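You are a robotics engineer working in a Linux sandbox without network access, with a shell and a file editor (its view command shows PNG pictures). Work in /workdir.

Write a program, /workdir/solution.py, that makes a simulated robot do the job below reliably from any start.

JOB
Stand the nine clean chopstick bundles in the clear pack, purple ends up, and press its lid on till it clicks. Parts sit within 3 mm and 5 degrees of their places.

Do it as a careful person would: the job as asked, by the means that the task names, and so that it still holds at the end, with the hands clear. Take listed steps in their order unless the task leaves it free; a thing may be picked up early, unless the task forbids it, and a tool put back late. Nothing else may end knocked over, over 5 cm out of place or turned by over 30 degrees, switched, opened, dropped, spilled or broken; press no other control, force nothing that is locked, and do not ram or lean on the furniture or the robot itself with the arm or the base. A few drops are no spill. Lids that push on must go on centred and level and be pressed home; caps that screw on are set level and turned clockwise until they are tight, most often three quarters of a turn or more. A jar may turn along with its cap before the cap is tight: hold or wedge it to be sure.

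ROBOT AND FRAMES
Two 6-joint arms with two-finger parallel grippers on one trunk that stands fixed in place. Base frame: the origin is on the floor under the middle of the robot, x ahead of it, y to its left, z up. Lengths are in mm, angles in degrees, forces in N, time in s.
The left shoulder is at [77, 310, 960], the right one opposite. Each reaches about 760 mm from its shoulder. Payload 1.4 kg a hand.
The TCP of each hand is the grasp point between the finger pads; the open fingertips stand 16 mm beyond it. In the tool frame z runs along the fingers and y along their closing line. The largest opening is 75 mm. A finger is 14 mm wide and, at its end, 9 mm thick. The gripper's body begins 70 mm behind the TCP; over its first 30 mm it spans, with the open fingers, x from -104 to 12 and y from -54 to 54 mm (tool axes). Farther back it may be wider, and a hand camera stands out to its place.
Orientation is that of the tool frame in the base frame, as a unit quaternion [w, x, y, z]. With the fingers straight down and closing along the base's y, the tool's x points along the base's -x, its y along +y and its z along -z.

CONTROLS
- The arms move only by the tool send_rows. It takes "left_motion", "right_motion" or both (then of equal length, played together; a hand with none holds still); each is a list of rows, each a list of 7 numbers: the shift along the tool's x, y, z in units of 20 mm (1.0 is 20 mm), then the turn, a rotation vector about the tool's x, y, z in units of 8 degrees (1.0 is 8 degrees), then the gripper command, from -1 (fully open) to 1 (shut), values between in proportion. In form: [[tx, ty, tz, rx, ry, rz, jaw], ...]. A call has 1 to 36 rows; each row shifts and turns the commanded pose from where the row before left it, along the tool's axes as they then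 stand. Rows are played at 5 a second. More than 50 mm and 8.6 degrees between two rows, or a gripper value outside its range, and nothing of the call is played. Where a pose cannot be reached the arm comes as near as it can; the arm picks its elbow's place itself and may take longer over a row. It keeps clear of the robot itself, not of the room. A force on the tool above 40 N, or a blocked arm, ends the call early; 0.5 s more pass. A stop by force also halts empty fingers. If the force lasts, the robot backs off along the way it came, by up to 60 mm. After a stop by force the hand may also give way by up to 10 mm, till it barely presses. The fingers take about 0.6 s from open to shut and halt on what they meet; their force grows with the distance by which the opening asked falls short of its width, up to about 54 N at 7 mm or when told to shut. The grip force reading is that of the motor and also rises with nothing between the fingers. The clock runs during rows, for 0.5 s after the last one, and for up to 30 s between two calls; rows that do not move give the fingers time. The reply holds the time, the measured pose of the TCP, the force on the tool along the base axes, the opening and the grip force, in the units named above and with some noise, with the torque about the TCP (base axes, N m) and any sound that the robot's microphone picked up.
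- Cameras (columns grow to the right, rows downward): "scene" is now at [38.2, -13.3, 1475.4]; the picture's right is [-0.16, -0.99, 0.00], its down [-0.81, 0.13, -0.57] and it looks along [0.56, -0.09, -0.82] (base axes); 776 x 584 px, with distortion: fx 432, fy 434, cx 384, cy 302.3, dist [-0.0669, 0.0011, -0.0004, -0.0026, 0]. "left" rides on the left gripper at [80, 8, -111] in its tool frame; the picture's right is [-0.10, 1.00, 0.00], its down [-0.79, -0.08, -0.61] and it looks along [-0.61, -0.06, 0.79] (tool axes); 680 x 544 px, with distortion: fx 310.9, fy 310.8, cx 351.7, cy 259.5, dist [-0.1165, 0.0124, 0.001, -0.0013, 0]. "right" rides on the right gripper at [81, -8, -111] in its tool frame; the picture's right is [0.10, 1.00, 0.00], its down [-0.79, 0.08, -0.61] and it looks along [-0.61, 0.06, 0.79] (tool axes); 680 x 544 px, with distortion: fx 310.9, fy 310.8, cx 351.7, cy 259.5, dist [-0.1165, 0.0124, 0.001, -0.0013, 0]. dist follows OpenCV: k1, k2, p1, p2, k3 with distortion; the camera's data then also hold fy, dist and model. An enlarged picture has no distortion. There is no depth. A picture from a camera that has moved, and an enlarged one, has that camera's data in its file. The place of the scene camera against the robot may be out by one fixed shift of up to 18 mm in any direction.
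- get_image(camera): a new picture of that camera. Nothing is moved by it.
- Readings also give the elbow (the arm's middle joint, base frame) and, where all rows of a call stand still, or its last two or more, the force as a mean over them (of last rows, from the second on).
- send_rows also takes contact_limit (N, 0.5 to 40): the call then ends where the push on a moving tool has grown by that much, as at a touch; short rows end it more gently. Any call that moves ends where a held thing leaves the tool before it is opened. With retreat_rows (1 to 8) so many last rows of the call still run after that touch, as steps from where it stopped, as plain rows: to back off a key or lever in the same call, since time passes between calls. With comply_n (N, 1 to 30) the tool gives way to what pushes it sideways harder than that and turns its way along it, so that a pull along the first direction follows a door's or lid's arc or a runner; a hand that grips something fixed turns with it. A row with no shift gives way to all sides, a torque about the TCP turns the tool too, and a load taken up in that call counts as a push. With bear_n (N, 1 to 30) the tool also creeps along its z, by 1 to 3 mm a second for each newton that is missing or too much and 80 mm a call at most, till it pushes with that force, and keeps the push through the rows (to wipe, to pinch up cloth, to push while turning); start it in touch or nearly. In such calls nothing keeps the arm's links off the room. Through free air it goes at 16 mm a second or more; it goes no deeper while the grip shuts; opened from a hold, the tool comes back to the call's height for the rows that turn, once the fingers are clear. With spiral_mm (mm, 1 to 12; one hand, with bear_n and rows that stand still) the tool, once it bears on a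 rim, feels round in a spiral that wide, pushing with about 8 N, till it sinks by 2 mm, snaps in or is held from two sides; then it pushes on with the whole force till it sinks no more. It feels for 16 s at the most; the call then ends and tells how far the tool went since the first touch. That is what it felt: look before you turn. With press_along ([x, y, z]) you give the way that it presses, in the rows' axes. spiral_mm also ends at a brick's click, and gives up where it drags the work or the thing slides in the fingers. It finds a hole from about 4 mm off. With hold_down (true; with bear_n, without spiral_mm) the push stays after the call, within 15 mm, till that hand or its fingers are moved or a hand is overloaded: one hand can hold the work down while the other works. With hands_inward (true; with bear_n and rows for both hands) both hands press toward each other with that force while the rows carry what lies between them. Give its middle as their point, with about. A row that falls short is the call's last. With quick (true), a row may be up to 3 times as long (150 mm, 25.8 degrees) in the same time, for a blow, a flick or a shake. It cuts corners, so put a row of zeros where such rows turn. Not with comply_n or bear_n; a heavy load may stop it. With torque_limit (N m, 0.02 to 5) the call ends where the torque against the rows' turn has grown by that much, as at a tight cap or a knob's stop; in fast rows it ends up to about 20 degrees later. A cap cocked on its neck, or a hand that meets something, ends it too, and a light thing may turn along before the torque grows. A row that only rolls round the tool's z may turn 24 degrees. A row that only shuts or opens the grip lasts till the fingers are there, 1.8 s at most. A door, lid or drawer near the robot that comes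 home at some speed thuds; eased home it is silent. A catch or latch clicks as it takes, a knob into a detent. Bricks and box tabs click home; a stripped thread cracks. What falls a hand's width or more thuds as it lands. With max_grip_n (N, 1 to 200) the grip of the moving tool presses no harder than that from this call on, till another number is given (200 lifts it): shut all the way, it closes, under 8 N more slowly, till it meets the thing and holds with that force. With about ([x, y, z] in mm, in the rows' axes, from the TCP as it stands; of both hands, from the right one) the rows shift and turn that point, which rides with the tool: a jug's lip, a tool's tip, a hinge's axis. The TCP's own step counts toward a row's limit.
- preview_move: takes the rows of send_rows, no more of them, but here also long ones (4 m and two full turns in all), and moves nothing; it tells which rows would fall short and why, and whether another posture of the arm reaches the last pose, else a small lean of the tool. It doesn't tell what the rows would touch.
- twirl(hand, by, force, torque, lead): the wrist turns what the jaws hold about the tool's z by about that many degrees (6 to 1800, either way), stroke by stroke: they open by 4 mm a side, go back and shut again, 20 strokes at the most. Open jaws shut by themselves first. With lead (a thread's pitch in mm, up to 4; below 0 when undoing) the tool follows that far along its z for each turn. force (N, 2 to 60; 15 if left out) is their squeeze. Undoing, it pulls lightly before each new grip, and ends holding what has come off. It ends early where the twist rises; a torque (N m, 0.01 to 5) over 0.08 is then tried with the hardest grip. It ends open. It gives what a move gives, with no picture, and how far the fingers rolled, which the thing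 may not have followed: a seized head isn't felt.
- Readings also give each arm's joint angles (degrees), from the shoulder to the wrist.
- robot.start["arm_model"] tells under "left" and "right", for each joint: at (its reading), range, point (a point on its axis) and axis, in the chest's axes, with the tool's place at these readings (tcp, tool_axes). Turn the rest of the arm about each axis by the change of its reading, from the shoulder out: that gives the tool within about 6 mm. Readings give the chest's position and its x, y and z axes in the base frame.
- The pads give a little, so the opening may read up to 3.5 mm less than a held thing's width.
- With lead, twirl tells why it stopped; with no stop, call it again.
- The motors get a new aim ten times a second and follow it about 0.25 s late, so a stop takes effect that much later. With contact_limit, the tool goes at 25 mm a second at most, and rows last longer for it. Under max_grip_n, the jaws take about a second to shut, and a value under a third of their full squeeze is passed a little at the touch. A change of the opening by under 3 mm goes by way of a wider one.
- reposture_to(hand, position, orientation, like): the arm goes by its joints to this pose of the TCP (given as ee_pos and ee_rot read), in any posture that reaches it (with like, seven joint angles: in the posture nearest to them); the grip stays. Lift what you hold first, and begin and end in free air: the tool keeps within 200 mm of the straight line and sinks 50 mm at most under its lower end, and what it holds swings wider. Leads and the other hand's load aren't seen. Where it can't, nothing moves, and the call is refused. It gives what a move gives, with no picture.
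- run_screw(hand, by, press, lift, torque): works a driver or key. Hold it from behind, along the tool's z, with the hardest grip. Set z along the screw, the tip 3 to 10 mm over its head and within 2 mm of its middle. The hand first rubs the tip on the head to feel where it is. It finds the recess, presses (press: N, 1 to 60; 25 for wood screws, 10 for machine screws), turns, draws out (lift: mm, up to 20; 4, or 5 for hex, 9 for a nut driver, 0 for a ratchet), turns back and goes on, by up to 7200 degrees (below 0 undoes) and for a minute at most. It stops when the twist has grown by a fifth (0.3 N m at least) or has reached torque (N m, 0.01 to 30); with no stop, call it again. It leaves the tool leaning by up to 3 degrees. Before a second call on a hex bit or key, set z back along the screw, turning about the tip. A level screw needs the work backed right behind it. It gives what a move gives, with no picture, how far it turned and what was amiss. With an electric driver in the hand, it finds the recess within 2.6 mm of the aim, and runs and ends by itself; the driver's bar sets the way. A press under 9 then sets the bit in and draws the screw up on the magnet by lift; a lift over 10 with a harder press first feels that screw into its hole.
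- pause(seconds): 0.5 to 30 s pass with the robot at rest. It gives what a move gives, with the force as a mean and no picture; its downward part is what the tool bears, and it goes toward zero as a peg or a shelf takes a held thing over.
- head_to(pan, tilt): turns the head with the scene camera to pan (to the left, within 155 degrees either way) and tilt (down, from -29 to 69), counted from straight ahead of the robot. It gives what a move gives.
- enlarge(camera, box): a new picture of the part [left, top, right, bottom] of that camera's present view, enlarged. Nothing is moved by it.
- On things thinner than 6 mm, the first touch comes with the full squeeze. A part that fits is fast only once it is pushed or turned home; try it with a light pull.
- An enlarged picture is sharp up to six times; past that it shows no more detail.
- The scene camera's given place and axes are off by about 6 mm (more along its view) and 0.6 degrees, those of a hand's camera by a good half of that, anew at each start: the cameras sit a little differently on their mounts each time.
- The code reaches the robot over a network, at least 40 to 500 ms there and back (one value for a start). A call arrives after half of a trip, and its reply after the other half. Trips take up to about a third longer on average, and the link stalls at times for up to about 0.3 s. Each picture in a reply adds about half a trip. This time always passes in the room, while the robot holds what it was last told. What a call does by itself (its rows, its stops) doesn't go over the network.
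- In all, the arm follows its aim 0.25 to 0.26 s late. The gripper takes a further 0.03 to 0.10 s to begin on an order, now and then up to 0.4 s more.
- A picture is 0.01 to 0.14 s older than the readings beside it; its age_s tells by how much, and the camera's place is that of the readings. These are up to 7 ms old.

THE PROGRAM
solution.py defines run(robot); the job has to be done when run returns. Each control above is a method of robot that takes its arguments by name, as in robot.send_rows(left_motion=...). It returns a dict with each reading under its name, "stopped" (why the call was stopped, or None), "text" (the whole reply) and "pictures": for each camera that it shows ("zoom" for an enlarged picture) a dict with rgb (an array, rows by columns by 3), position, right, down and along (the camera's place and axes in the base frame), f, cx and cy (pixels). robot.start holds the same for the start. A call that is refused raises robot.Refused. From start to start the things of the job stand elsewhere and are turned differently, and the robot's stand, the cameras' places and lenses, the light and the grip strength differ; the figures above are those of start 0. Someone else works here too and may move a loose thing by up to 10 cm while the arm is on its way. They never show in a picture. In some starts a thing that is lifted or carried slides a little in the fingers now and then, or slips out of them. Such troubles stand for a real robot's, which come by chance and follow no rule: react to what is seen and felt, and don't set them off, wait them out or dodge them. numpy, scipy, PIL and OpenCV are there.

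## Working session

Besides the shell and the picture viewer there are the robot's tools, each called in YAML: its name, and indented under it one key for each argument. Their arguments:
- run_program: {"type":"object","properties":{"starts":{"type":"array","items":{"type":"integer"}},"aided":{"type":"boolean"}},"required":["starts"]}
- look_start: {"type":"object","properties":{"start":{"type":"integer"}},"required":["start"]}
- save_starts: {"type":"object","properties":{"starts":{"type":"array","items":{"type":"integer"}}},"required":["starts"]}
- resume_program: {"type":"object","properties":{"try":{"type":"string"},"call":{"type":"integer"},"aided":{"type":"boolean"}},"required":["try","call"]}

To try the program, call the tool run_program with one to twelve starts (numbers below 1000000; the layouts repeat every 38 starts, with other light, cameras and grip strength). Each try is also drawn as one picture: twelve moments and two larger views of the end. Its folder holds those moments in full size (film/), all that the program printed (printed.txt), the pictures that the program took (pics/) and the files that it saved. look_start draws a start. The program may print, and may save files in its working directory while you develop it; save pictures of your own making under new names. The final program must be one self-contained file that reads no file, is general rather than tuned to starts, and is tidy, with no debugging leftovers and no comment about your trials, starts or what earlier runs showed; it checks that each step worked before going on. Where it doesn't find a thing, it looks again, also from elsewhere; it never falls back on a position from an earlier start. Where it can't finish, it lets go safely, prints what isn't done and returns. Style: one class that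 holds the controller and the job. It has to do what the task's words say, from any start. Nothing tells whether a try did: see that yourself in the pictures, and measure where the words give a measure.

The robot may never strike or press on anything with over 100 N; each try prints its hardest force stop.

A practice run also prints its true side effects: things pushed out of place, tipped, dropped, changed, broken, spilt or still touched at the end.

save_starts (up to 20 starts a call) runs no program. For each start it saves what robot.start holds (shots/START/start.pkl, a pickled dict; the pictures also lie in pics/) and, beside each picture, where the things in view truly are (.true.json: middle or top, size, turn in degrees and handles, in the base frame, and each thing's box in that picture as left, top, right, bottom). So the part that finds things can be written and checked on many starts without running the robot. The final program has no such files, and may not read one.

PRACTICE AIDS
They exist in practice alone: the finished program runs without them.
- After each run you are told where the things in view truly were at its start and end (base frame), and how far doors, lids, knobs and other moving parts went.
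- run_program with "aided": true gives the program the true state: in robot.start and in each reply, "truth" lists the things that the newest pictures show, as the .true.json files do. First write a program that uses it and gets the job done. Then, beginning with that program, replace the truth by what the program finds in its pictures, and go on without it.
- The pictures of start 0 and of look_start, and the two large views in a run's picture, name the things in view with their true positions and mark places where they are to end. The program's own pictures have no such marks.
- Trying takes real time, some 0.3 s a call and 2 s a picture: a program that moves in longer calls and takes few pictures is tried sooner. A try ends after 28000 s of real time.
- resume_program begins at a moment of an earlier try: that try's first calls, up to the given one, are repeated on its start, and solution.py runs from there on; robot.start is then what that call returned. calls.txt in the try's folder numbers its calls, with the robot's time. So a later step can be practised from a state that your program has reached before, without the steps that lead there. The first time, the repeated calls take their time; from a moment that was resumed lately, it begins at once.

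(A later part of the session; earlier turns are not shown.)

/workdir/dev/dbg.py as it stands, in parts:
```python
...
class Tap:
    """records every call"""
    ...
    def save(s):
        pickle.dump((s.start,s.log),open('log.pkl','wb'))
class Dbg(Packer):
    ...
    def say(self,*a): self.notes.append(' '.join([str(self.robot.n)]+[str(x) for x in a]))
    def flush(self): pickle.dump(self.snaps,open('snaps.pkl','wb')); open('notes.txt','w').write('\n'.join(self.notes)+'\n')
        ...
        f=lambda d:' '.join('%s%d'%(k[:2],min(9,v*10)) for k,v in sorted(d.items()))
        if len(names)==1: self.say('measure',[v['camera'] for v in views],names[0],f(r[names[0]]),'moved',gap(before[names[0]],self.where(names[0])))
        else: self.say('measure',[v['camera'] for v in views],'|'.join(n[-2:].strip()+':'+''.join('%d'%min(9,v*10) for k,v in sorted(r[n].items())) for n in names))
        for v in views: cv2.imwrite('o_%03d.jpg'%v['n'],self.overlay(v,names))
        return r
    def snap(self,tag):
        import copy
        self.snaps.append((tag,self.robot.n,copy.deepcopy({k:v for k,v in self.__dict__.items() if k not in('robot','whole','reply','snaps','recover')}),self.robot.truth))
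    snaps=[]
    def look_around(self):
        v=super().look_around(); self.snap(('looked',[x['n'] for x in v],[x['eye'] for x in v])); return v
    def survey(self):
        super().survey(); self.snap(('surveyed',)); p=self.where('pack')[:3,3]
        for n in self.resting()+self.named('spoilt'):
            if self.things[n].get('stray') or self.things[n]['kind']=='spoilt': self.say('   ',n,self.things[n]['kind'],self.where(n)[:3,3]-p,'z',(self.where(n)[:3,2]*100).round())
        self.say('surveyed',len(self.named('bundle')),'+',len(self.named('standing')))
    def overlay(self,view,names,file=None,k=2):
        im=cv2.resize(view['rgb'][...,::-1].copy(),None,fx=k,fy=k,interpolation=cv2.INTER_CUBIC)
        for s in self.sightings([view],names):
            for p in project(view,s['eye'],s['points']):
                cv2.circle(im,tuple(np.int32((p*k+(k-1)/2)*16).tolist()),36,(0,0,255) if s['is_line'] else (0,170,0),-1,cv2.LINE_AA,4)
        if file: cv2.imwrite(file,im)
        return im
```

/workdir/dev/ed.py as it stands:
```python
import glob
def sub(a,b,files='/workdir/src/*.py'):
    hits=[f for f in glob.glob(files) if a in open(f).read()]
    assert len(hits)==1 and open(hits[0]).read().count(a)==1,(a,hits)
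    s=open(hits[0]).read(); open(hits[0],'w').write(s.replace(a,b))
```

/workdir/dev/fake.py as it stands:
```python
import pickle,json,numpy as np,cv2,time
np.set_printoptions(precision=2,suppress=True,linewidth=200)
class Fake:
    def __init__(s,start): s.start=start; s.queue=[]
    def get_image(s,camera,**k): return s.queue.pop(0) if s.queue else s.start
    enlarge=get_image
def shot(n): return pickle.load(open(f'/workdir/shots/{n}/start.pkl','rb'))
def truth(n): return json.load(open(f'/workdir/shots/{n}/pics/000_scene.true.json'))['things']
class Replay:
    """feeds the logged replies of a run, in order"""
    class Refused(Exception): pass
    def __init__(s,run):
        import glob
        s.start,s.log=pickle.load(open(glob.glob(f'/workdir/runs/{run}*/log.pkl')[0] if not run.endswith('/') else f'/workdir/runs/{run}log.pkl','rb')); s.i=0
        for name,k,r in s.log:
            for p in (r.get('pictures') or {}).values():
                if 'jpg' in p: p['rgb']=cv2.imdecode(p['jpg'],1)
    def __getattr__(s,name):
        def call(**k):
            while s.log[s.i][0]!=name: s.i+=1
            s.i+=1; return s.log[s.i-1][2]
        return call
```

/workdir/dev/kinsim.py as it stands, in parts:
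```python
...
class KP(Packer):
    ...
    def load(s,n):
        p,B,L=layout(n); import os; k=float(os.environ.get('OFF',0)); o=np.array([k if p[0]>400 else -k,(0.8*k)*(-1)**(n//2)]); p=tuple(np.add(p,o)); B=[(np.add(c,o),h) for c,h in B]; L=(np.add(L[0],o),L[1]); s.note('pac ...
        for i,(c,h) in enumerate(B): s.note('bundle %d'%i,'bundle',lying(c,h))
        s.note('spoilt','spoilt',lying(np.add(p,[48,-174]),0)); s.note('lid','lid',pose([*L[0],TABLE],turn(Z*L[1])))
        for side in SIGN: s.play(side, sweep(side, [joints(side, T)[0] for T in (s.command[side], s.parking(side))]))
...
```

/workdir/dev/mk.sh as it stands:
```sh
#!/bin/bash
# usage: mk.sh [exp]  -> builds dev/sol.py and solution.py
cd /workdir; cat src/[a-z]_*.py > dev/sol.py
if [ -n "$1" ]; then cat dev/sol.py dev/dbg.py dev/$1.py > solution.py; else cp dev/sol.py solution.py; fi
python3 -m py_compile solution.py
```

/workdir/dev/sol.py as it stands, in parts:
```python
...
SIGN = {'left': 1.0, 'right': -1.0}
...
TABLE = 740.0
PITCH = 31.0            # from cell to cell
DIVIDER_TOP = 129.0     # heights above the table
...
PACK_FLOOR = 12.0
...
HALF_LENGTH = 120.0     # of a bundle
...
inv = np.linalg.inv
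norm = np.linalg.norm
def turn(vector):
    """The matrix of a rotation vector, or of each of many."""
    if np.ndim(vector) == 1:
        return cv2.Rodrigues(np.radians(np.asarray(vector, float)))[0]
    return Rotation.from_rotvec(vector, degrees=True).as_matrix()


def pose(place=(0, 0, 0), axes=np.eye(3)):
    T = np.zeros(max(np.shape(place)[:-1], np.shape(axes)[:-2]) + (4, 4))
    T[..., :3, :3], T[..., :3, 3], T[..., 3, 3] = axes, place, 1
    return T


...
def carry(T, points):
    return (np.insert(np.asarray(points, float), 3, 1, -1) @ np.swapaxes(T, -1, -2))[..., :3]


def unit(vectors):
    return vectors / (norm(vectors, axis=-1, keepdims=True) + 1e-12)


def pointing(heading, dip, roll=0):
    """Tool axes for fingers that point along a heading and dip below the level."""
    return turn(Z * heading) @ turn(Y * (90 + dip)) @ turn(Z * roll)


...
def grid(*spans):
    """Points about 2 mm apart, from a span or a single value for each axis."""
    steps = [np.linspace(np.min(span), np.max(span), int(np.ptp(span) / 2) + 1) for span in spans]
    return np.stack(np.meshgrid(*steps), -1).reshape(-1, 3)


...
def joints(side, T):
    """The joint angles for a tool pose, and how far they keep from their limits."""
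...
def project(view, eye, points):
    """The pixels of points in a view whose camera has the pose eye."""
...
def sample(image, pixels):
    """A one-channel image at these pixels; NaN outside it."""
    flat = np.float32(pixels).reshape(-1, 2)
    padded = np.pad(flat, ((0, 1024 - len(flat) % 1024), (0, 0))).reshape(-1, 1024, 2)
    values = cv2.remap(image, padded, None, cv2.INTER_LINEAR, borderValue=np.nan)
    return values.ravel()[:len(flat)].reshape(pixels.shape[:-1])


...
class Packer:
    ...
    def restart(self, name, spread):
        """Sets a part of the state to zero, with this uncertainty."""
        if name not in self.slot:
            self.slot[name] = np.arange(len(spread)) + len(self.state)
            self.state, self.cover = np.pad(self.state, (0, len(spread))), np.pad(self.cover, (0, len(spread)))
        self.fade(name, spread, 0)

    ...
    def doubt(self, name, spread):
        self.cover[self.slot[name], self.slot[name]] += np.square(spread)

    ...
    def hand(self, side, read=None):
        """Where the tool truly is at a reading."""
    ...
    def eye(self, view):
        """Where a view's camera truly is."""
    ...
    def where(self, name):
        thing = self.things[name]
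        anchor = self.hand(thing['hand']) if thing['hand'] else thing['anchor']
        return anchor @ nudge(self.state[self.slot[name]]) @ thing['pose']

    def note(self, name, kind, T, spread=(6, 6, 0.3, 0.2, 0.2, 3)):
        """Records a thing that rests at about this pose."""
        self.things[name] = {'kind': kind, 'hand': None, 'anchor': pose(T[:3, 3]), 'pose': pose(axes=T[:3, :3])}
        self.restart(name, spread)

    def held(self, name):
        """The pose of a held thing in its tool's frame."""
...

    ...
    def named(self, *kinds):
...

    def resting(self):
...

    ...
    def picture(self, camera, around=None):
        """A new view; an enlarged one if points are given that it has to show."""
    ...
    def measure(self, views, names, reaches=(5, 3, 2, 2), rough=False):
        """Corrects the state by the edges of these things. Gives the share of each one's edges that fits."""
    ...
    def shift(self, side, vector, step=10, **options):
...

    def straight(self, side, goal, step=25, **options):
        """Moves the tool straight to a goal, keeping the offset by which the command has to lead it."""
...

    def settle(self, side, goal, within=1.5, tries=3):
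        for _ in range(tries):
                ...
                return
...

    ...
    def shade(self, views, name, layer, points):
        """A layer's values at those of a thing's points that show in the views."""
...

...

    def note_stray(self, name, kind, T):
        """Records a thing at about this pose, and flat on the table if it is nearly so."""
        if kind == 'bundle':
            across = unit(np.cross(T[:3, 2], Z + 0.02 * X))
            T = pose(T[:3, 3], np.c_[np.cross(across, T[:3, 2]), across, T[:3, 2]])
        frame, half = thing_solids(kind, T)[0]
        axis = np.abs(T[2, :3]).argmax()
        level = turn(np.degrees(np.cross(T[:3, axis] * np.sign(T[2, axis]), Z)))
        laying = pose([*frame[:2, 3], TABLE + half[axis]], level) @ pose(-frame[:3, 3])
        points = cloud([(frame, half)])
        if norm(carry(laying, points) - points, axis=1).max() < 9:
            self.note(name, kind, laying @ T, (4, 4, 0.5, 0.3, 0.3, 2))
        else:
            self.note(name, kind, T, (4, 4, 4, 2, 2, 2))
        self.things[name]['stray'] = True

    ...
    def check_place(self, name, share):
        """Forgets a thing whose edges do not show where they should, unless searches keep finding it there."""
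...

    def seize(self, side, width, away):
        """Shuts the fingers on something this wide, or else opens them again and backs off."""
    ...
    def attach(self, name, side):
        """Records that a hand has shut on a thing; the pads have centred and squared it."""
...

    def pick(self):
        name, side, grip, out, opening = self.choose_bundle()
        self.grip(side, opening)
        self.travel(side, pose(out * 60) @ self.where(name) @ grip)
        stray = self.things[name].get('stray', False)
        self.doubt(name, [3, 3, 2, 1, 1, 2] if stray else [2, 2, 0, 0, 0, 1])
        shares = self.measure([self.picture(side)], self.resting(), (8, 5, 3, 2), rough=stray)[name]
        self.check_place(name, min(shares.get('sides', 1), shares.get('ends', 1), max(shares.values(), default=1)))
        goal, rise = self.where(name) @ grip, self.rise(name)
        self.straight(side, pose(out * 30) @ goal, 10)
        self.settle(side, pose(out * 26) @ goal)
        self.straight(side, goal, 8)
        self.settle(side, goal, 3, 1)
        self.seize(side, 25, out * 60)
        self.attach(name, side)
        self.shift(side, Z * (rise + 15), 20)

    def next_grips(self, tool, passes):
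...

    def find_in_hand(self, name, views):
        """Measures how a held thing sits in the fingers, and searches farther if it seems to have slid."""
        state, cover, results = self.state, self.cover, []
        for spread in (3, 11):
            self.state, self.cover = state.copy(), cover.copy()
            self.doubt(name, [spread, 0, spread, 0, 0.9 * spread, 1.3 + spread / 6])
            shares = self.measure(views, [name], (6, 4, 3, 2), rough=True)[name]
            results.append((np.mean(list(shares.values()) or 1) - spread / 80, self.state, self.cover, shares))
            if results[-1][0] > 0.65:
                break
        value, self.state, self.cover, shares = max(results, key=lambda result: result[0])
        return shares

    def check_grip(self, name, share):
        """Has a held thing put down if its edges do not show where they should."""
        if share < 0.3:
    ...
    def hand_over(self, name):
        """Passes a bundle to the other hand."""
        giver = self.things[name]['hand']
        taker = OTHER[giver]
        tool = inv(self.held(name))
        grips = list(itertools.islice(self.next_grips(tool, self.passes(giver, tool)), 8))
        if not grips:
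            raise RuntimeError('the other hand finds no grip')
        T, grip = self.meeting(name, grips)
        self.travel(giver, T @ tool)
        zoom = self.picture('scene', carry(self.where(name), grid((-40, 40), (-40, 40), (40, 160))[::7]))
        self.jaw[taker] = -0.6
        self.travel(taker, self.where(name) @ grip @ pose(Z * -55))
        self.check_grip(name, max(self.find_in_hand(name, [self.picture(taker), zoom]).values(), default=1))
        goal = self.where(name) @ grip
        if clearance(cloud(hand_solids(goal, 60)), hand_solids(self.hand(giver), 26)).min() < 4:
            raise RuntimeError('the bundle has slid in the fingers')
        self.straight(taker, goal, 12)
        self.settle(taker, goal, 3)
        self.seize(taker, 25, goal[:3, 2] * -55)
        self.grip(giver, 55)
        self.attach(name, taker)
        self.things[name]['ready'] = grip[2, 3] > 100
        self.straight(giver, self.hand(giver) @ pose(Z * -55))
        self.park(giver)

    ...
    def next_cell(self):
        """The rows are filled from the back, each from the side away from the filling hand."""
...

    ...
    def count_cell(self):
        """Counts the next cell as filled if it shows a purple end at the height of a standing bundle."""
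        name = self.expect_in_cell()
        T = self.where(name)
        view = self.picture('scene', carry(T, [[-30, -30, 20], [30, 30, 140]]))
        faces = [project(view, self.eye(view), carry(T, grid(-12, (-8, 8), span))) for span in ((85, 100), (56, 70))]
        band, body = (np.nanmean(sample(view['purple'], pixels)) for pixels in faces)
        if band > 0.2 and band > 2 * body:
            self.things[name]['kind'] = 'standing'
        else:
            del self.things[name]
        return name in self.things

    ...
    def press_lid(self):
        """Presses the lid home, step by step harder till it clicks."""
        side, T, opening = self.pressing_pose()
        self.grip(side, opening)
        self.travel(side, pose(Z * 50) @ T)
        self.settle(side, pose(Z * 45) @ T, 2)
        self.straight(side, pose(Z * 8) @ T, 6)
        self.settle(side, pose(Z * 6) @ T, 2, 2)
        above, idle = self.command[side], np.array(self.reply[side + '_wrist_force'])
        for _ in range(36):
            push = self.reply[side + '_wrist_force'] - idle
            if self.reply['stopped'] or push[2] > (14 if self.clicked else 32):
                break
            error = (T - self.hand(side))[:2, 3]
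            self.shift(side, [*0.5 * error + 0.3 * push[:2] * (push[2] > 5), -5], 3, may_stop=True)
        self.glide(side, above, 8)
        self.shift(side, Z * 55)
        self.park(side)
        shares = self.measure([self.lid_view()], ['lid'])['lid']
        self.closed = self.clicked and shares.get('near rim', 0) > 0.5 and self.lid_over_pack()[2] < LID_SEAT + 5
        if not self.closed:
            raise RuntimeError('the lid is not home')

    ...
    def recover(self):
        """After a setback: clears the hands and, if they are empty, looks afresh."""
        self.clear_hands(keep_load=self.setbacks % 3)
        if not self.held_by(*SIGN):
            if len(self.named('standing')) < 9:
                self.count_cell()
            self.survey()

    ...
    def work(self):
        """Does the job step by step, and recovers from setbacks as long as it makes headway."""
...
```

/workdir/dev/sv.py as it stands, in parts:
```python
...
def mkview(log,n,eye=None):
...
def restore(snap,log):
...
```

```bash
cd /workdir/dev; python3 - <<'E' 2>&1 | grep -v Warn
import pickle,numpy as np
np.set_printoptions(precision=2,suppress=True,linewidth=200)
o=pickle.load(open('cc.pkl','rb'))
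o=[r for r in o if np.isfinite(r['tall']).all()]
pos=[r for r in o if r['c']==r['k']-1]; neg=[r for r in o if r['c']>=r['k']]
t=lambda r:r['tall'].reshape(8,16)
print(o[0]['tall'].shape)
F={'tallmed':lambda r:np.median(r['tall']),'halves':lambda r:min(np.median(t(r)[:,:8]),np.median(t(r)[:,8:])),
'thirds':lambda r:min(np.median(t(r)[:,:5]),np.median(t(r)[:,5:11]),np.median(t(r)[:,11:])),
'halves-body':lambda r:min(np.median(t(r)[:,:8]),np.median(t(r)[:,8:]))-max(np.nan_to_num(np.nanmedian(r['body'])),0),
'bodymed':lambda r:np.nan_to_num(np.nanmedian(r['body']))}
for k,f in F.items():
    p=np.sort([f(r) for r in pos]); n=np.sort([f(r) for r in neg])[::-1]
    print(k,'pos',p[:6],np.median(p),p[-3:],'neg',n[:8],np.median(n))
E
```

```text
(128,)
tallmed pos [0.49 0.49 0.49 0.49 0.5  0.5 ] 0.6114656 [0.72 0.72 0.72] neg [0.38 0.27 0.26 0.22 0.19 0.17 0.17 0.17] 0.04141462
halves pos [0.42 0.44 0.46 0.46 0.46 0.47] 0.58321697 [0.71 0.71 0.71] neg [0.36 0.17 0.17 0.17 0.16 0.16 0.16 0.16] 0.008112028
thirds pos [0.4  0.4  0.42 0.42 0.42 0.42] 0.54920846 [0.71 0.71 0.71] neg [0.36 0.17 0.16 0.16 0.16 0.16 0.16 0.16] -0.016889358
halves-body pos [0.42 0.44 0.44 0.44 0.45 0.45] 0.5180654 [0.6  0.6  0.62] neg [0.28 0.16 0.15 0.15 0.15 0.14 0.14 0.14] -0.024283782
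bodymed pos [-0.1 -0.1 -0.1 -0.1 -0.1 -0.1] 0.06523453 [0.16 0.17 0.17] neg [0.36 0.36 0.35 0.33 0.29 0.26 0.26 0.24] 0.016569234
```

```bash
cd /workdir/dev; export OMP_NUM_THREADS=1 OPENBLAS_NUM_THREADS=1; python3 - <<'E'
from sol import *
for px in (335,385,435,485):
  for py in (-150,-100,-50,0,50):
    pack=pose([px,py,TABLE])
    def margin(choice,hs=(265,390)):
        side,tilt=choice
        places=itertools.product((-PITCH,PITCH),(-PITCH*SIGN[side],95*SIGN[side]),hs)
        return min(joints(side,pack@pose(place,pointing(-90*SIGN[side],tilt)))[1] for place in places)+tilt
    c=max(itertools.product(SIGN,(2,5,8)),key=margin)
    print(px,py,c,round(margin(c)-c[1]),round(margin(c,(495,))-c[1]),end=' | ')
  print()
E
```

```text
335 -150 ('left', 8) 32 12 | 335 -100 ('left', 8) 25 25 | 335 -50 ('left', 8) 17 17 | 335 0 ('left', 8) 10 10 | 335 50 ('right', 8) 17 17 | 
385 -150 ('left', 8) 28 -15 | 385 -100 ('left', 8) 22 7 | 385 -50 ('left', 8) 15 15 | 385 0 ('left', 8) 9 9 | 385 50 ('right', 8) 15 15 | 
435 -150 ('left', 5) 24 -33 | 435 -100 ('left', 8) 19 -24 | 435 -50 ('left', 8) 14 -7 | 435 0 ('left', 8) 8 -14 | 435 50 ('right', 8) 14 -7 | 
485 -150 ('left', 2) -1 -54 | 485 -100 ('left', 5) 14 -45 | 485 -50 ('left', 8) 12 -41 | 485 0 ('left', 8) 8 -51 | 485 50 ('right', 8) 12 -41 | 
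```

```bash
cd /workdir/dev; rm -rf src_036; cp -r ../src src_036; python3 - <<'E'
from ed import sub
sub('''    def find_in_hand(self, name, views):
''','''    def purple_end(self, views, name, slide=0):
        """How clearly the views show a bundle's purple end, or show it so much farther along the bundle."""
        band, body = [], []
        for view in views:
            near = unit(carry(inv(self.where(name)), self.eye(view)[:3, 3]) * [1, 1, 0])
            patch = grid(12, (-7, 7), (slide, slide + 30)) @ [near, np.cross(Z, near), Z]
            band += list(self.shade([view], name, 'purple', patch + Z * 85))
            body += list(self.shade([view], name, 'purple', patch + Z * 42))
        return sum(band) / (len(band) + 30) - max(sum(body), 0) / (len(body) + 30)

    def check_slide(self, name, views):
        """Has a held bundle taken anew if its purple end shows far from where it should."""
        grip, expected = inv(self.held(name))[2, 3], self.purple_end(views, name)
        slides = [slide for slide in range(-100, 101, 5) if abs(grip - slide) < HALF_LENGTH and expected < 0.25]
        slide = max(slides, key=partial(self.purple_end, views, name), default=0)
        if abs(slide) > 15 and self.purple_end(views, name, slide) > max(expected, 0) + 0.22:
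            self.things[name].update(pose=self.things[name]['pose'] @ pose(Z * slide), ready=False)
            raise RuntimeError('the bundle has slid in the fingers')

    def find_in_hand(self, name, views):
''')
sub('''        value, self.state, self.cover, shares = max(results, key=lambda result: result[0])
        return shares
''','''        value, self.state, self.cover, shares = max(results, key=lambda result: result[0])
        if name != 'lid':
            self.check_slide(name, views)
        return shares
''')
sub('''carry(self.where(name), grid((-40, 40), (-40, 40), (40, 160))[::7]))''','''carry(self.where(name), grid((-40, 40), (-40, 40), (20, 190))[::7]))''')
# second look
sub('''        stray = self.things[name].get('stray', False)
        self.doubt(name, [3, 3, 2, 1, 1, 2] if stray else [2, 2, 0, 0, 0, 1])
        shares = self.measure([self.picture(side)], self.resting(), (8, 5, 3, 2), rough=stray)[name]
        self.check_place(name, min(shares.get('sides', 1), shares.get('ends', 1), max(shares.values(), default=1)))
        goal, rise = self.where(name) @ grip, self.rise(name)
        self.straight(side, pose(out * 30) @ goal, 10)
        self.settle(side, pose(out * 26) @ goal)
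        self.straight(side, goal, 8)
        self.settle(side, goal, 3, 1)
        self.seize(side, 25, out * 60)
        self.attach(name, side)
        self.shift(side, Z * (rise + 15), 20)
''','''        self.look_at_bundle(side, name)
        self.straight(side, pose(out * 30) @ self.where(name) @ grip, 10)
        self.settle(side, pose(out * 26) @ self.where(name) @ grip)
        self.look_at_bundle(side, name)
        goal, rise = self.where(name) @ grip, self.rise(name)
        self.straight(side, goal, 8)
        self.settle(side, goal, 3, 1)
        self.seize(side, 25, out * 60)
        self.attach(name, side)
        for up in range(4, int(rise) - 50, 8) if self.in_pack(goal @ inv(grip)) else ():
            self.straight(side, pose(Z * up) @ goal, 4)
        self.shift(side, Z * (rise + 15 - (self.hand(side) - goal)[2, 3]), 20)
''')
sub('''    def pick(self):
''','''    def look_at_bundle(self, side, name):
        """Measures a resting bundle with the camera of the hand that is about to take it."""
        stray = self.things[name].get('stray', False)
        self.doubt(name, [3, 3, 2, 1, 1, 2] if stray else [2, 2, 0, 0, 0, 1])
        shares = self.measure([self.picture(side)], self.resting(), (8, 5, 3, 2), rough=stray)[name]
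        self.check_place(name, min(shares.get('sides', 1), shares.get('ends', 1), max(shares.values(), default=1)))

    def pick(self):
''')
E
grep -n "count_cell\|expect_in_cell\|next_cell" ../src/*.py
```

```text
../src/g_fill.py:27:    def next_cell(self):
../src/g_fill.py:32:    def expect_in_cell(self):
../src/g_fill.py:34:        self.note(name, 'bundle', self.where('pack') @ pose([*self.next_cell(), PACK_FLOOR + HALF_LENGTH]))
../src/g_fill.py:37:    def count_cell(self):
../src/g_fill.py:39:        name = self.expect_in_cell()
../src/g_fill.py:52:        side, cell = self.filler, self.next_cell()
../src/g_fill.py:83:        self.expect_in_cell()
../src/g_fill.py:85:        if not self.count_cell():
../src/i_work.py:34:                self.count_cell()
```

```bash
cd /workdir/dev; python3 - <<'E'
from ed import sub
sub('''        self.attach(name, side)
        for up in range(4, int(rise) - 50, 8) if self.in_pack(goal @ inv(grip)) else ():
            self.straight(side, pose(Z * up) @ goal, 4)
        self.shift(side, Z * (rise + 15 - (self.hand(side) - goal)[2, 3]), 20)
''','''        self.attach(name, side)
        start = self.hand(side)
        for up in range(4, int(DIVIDER_TOP), 8) if self.cell_of(self.where(name)) is not None else ():
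            self.straight(side, pose(Z * up) @ start, 4)
        self.shift(side, Z * (rise + 15 - (self.hand(side) - start)[2, 3]), 20)
''')
sub('''    def note_stray(self, name, kind, T):
        """Records a thing at about this pose, and flat on the table if it is nearly so."""
''','''    def in_cell(self, cell):
        return self.where('pack') @ pose([*cell, PACK_FLOOR + HALF_LENGTH])

    def cell_of(self, T):
        """The cell in which a bundle at this pose stands, if any."""
        cell = PITCH * np.clip(np.round(carry(inv(self.where('pack')), T[:3, 3])[:2] / PITCH), -1, 1)
        return cell if T[2, 2] > 0.95 and norm(self.in_cell(cell) - T, axis=0)[3] < 20 else None

    def note_stray(self, name, kind, T):
        """Records a thing at about this pose; flat on the table, or upright in a cell, if it is nearly so."""
''')
sub('''            self.note(name, kind, laying @ T, (4, 4, 0.5, 0.3, 0.3, 2))
''','''            self.note(name, kind, laying @ T, (4, 4, 0.5, 0.3, 0.3, 2))
        elif kind == 'bundle' and self.cell_of(T) is not None:
            self.note(name, kind, self.in_cell(self.cell_of(T)), (1, 1, 0.5, 0.3, 0.3, 1))
''')
sub('''        self.note(name, 'bundle', self.where('pack') @ pose([*self.next_cell(), PACK_FLOOR + HALF_LENGTH]))
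''','''        self.note(name, 'bundle', self.in_cell(self.next_cell()))
''')
sub('''        faces = [project(view, self.eye(view), carry(T, grid(-12, (-8, 8), span))) for span in ((85, 100), (56, 70))]
        band, body = (np.nanmean(sample(view['purple'], pixels)) for pixels in faces)
        if band > 0.2 and band > 2 * body:
''','''        faces = [project(view, self.eye(view), carry(T, grid(-12, (-7, 7), span))) for span in ((85, 115), (56, 70))]
        band, body = (np.nanmedian(sample(view['purple'], pixels)) for pixels in faces)
        if band - max(body, 0) > 0.33:
''')
sub('''            if len(self.named('standing')) < 9:
                self.count_cell()
''','''            if len(self.named('bundle', 'standing')) < 9 or 'cell %d' % len(self.named('standing')) in self.things:
                self.count_cell()
''')
sub('''        self.straight(side, pose(Z * 8) @ T, 6)
        self.settle(side, pose(Z * 6) @ T, 2, 2)
''','''        self.straight(side, pose(Z * 18) @ T, 6)
        self.settle(side, pose(Z * 15) @ T, 2, 2)
''')
sub("for _ in range(36):","for _ in range(38):")
E
grep -n "self.things.pop\|del self.things" ../src/*.py
```

```text
../src/d_move.py:27:                raise RuntimeError('the %s slipped out of the fingers' % self.things.pop(name)['kind'])
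../src/e_survey.py:25:                del self.things['pack']
../src/e_survey.py:38:            del self.things[name]
../src/e_survey.py:47:                del self.things[name]
../src/e_survey.py:212:                del self.things[name]
../src/f_pick.py:7:            raise RuntimeError('the %s is not where it was' % self.things.pop(name)['kind'])
../src/g_fill.py:47:            del self.things[name]
../src/g_fill.py:81:        del self.things[name]
../src/h_lid.py:193:            del self.things['lid']
```

```bash
cd /workdir/dev; export OMP_NUM_THREADS=1 OPENBLAS_NUM_THREADS=1; python3 - <<'E'
from ed import sub
sub("if len(self.named('bundle', 'standing')) < 9 or 'cell %d' % len(self.named('standing')) in self.things:","if len(self.named('bundle', 'standing')) < 9:")
sub("self.note(name, 'bundle', self.in_cell(self.next_cell()))","self.note(name, 'expected', self.in_cell(self.next_cell()))")
s=open('dbg.py').read()
if 'check_slide' not in s:
    s=s.replace("    snaps=[]\n",'''    snaps=[]
    def check_slide(self,name,views):
        g=inv(self.held(name))[2,3]; c={s:self.purple_end(views,name,s) for s in range(-100,101,10) if abs(g-s)<120}
        far=max((s for s in c if abs(s)>15),key=c.get)
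        self.say('slide',name,'grip %.0f at0 %.2f far %d %.2f'%(g,c.get(0,-9),far,c[far]))
        self.snap(('slide',name,[v['n'] for v in views]))
        super().check_slide(name,views)
''')
    open('dbg.py','w').write(s)
E
cat > exp_q.py <<'E'

import builtins, traceback, sys
class Inj(Dbg):
    rng=None; wrong=None; done=()
    def attach(self,name,side):
        first=not self.things[name]['hand']
        super().attach(name,side)
        if name!='lid' and first and self.rng.random()<0.3 and not self.cell_of(self.where(name)) is not None:
            g=inv(self.held(name))[2,3]
            s=self.rng.choice([s for s in (-70,-55,-40,-28,28,40,55,70) if abs(g-s)<112])
            self.things[name]['pose']=self.things[name]['pose']@pose(Z*s); self.say('INJECT',name,s)
    def find_in_hand(self,name,views):
        r=super().find_in_hand(name,views)
        if name!='lid' and sys._getframe(1).f_code.co_name=='hand_over' and self.things[name]['hand']!=self.filler and inv(self.held(name))[2,3]<-15 and self.rng.random()<0.15:
            s=-self.rng.choice([25,35,50]); self.things[name]['pose']=self.things[name]['pose']@pose(Z*s); self.say('INJECT late',name,s)
        return r
    def next_cell(self):
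        c=super().next_cell()
        return c if self.wrong is None or sys._getframe(1).f_code.co_name!='stand' else c+self.wrong
    def stand(self,name):
        k=len(self.named('standing')); self.wrong=None
        if k==self.at and not self.done:
            self.wrong=np.array([-PITCH*self.rng.integers(0,2)*(k<6),PITCH*SIGN[self.filler]*self.rng.integers(1,3)]); self.say('INJECT wrong cell',k,self.wrong)
        try: super().stand(name)
        except RuntimeError as e:
            if self.wrong is not None and 'does not stand' in str(e): self.done=True
            raise
def instrument(P):
    def show(*a):
        builtins.print('[%d]'%P.robot.n,*a); P.say('>>>',*a)
        e=sys.exc_info()[1]
        if e is not None and not isinstance(e,RuntimeError): builtins.print(traceback.format_exc())
    globals()['print']=show
def run(robot):
    t=Tap(robot); P=Inj(t); instrument(P); P.rng=np.random.default_rng(int(abs(robot.start['left_ee_pos'][0])*10)); P.at=P.rng.choice([0,3,3,6])
    try: P.work()
    finally: P.flush(); t.save()
E
./mk.sh exp_q; awk 'length>120' sol.py; python3 -m pyflakes sol.py 2>/dev/null; python3 - <<'E'
from sv import *
st,log,snaps=load('036_start238')
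P,_=restore(snaps[1],log)
def rd(r,s): return pose(r[s+'_ee_pos'],Rotation.from_quat(np.roll(r[s+'_ee_rot'],-1)).as_matrix())
for a,b in ((205,206),(166,167)):
  for s in SIGN: P.read[s]=rd(log[a-2][2],s); P.opening[s]=log[a-2][2][s+'_gripper_width']
  views=[mkview(log,b),mkview(log,a)]
  grip=pose(Z*104,np.c_[-Z,np.cross(Y,-Z),Y]@turn(Y*P.tilt))
  P.things['bundle 2'].update(hand='left',pose=inv(grip),ready=True,askew=False); P.restart('bundle 2',[2,.5,2,.4,2,.4])
  t=time.time()
  try: print(P.find_in_hand('bundle 2',views))
  except RuntimeError as e: print(e,inv(P.held('bundle 2'))[:3,3])
  print(time.time()-t,[round(float(P.purple_end(views,'bundle 2',s)),2) for s in range(-60,61,10)])
E
```

```text
the bundle has slid in the fingers [ 0.13  1.68 59.34]
6.438872814178467 [-0.0, 0.01, 0.01, 0.03, 0.08, 0.21, 0.27, 0.24, 0.07, -0.16, -0.24, -0.27, -0.15]
{'body': np.float64(0.9166666666666666), 'cuff': np.float64(0.625), 'foot': np.float64(0.875), 'band': np.float64(0.5)}
4.3400866985321045 [-0.03, -0.04, -0.02, 0.09, 0.23, 0.32, 0.25, 0.04, -0.2, -0.33, -0.36, -0.18, -0.07]
```

```bash
cd /workdir/dev; python3 - <<'E'
from ed import sub
sub("> max(expected, 0) + 0.22:","> max(expected, 0) + 0.17:")
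sub("and expected < 0.25]","and expected < 0.2]")
E
./mk.sh exp_q
```

```text
(no output)
```

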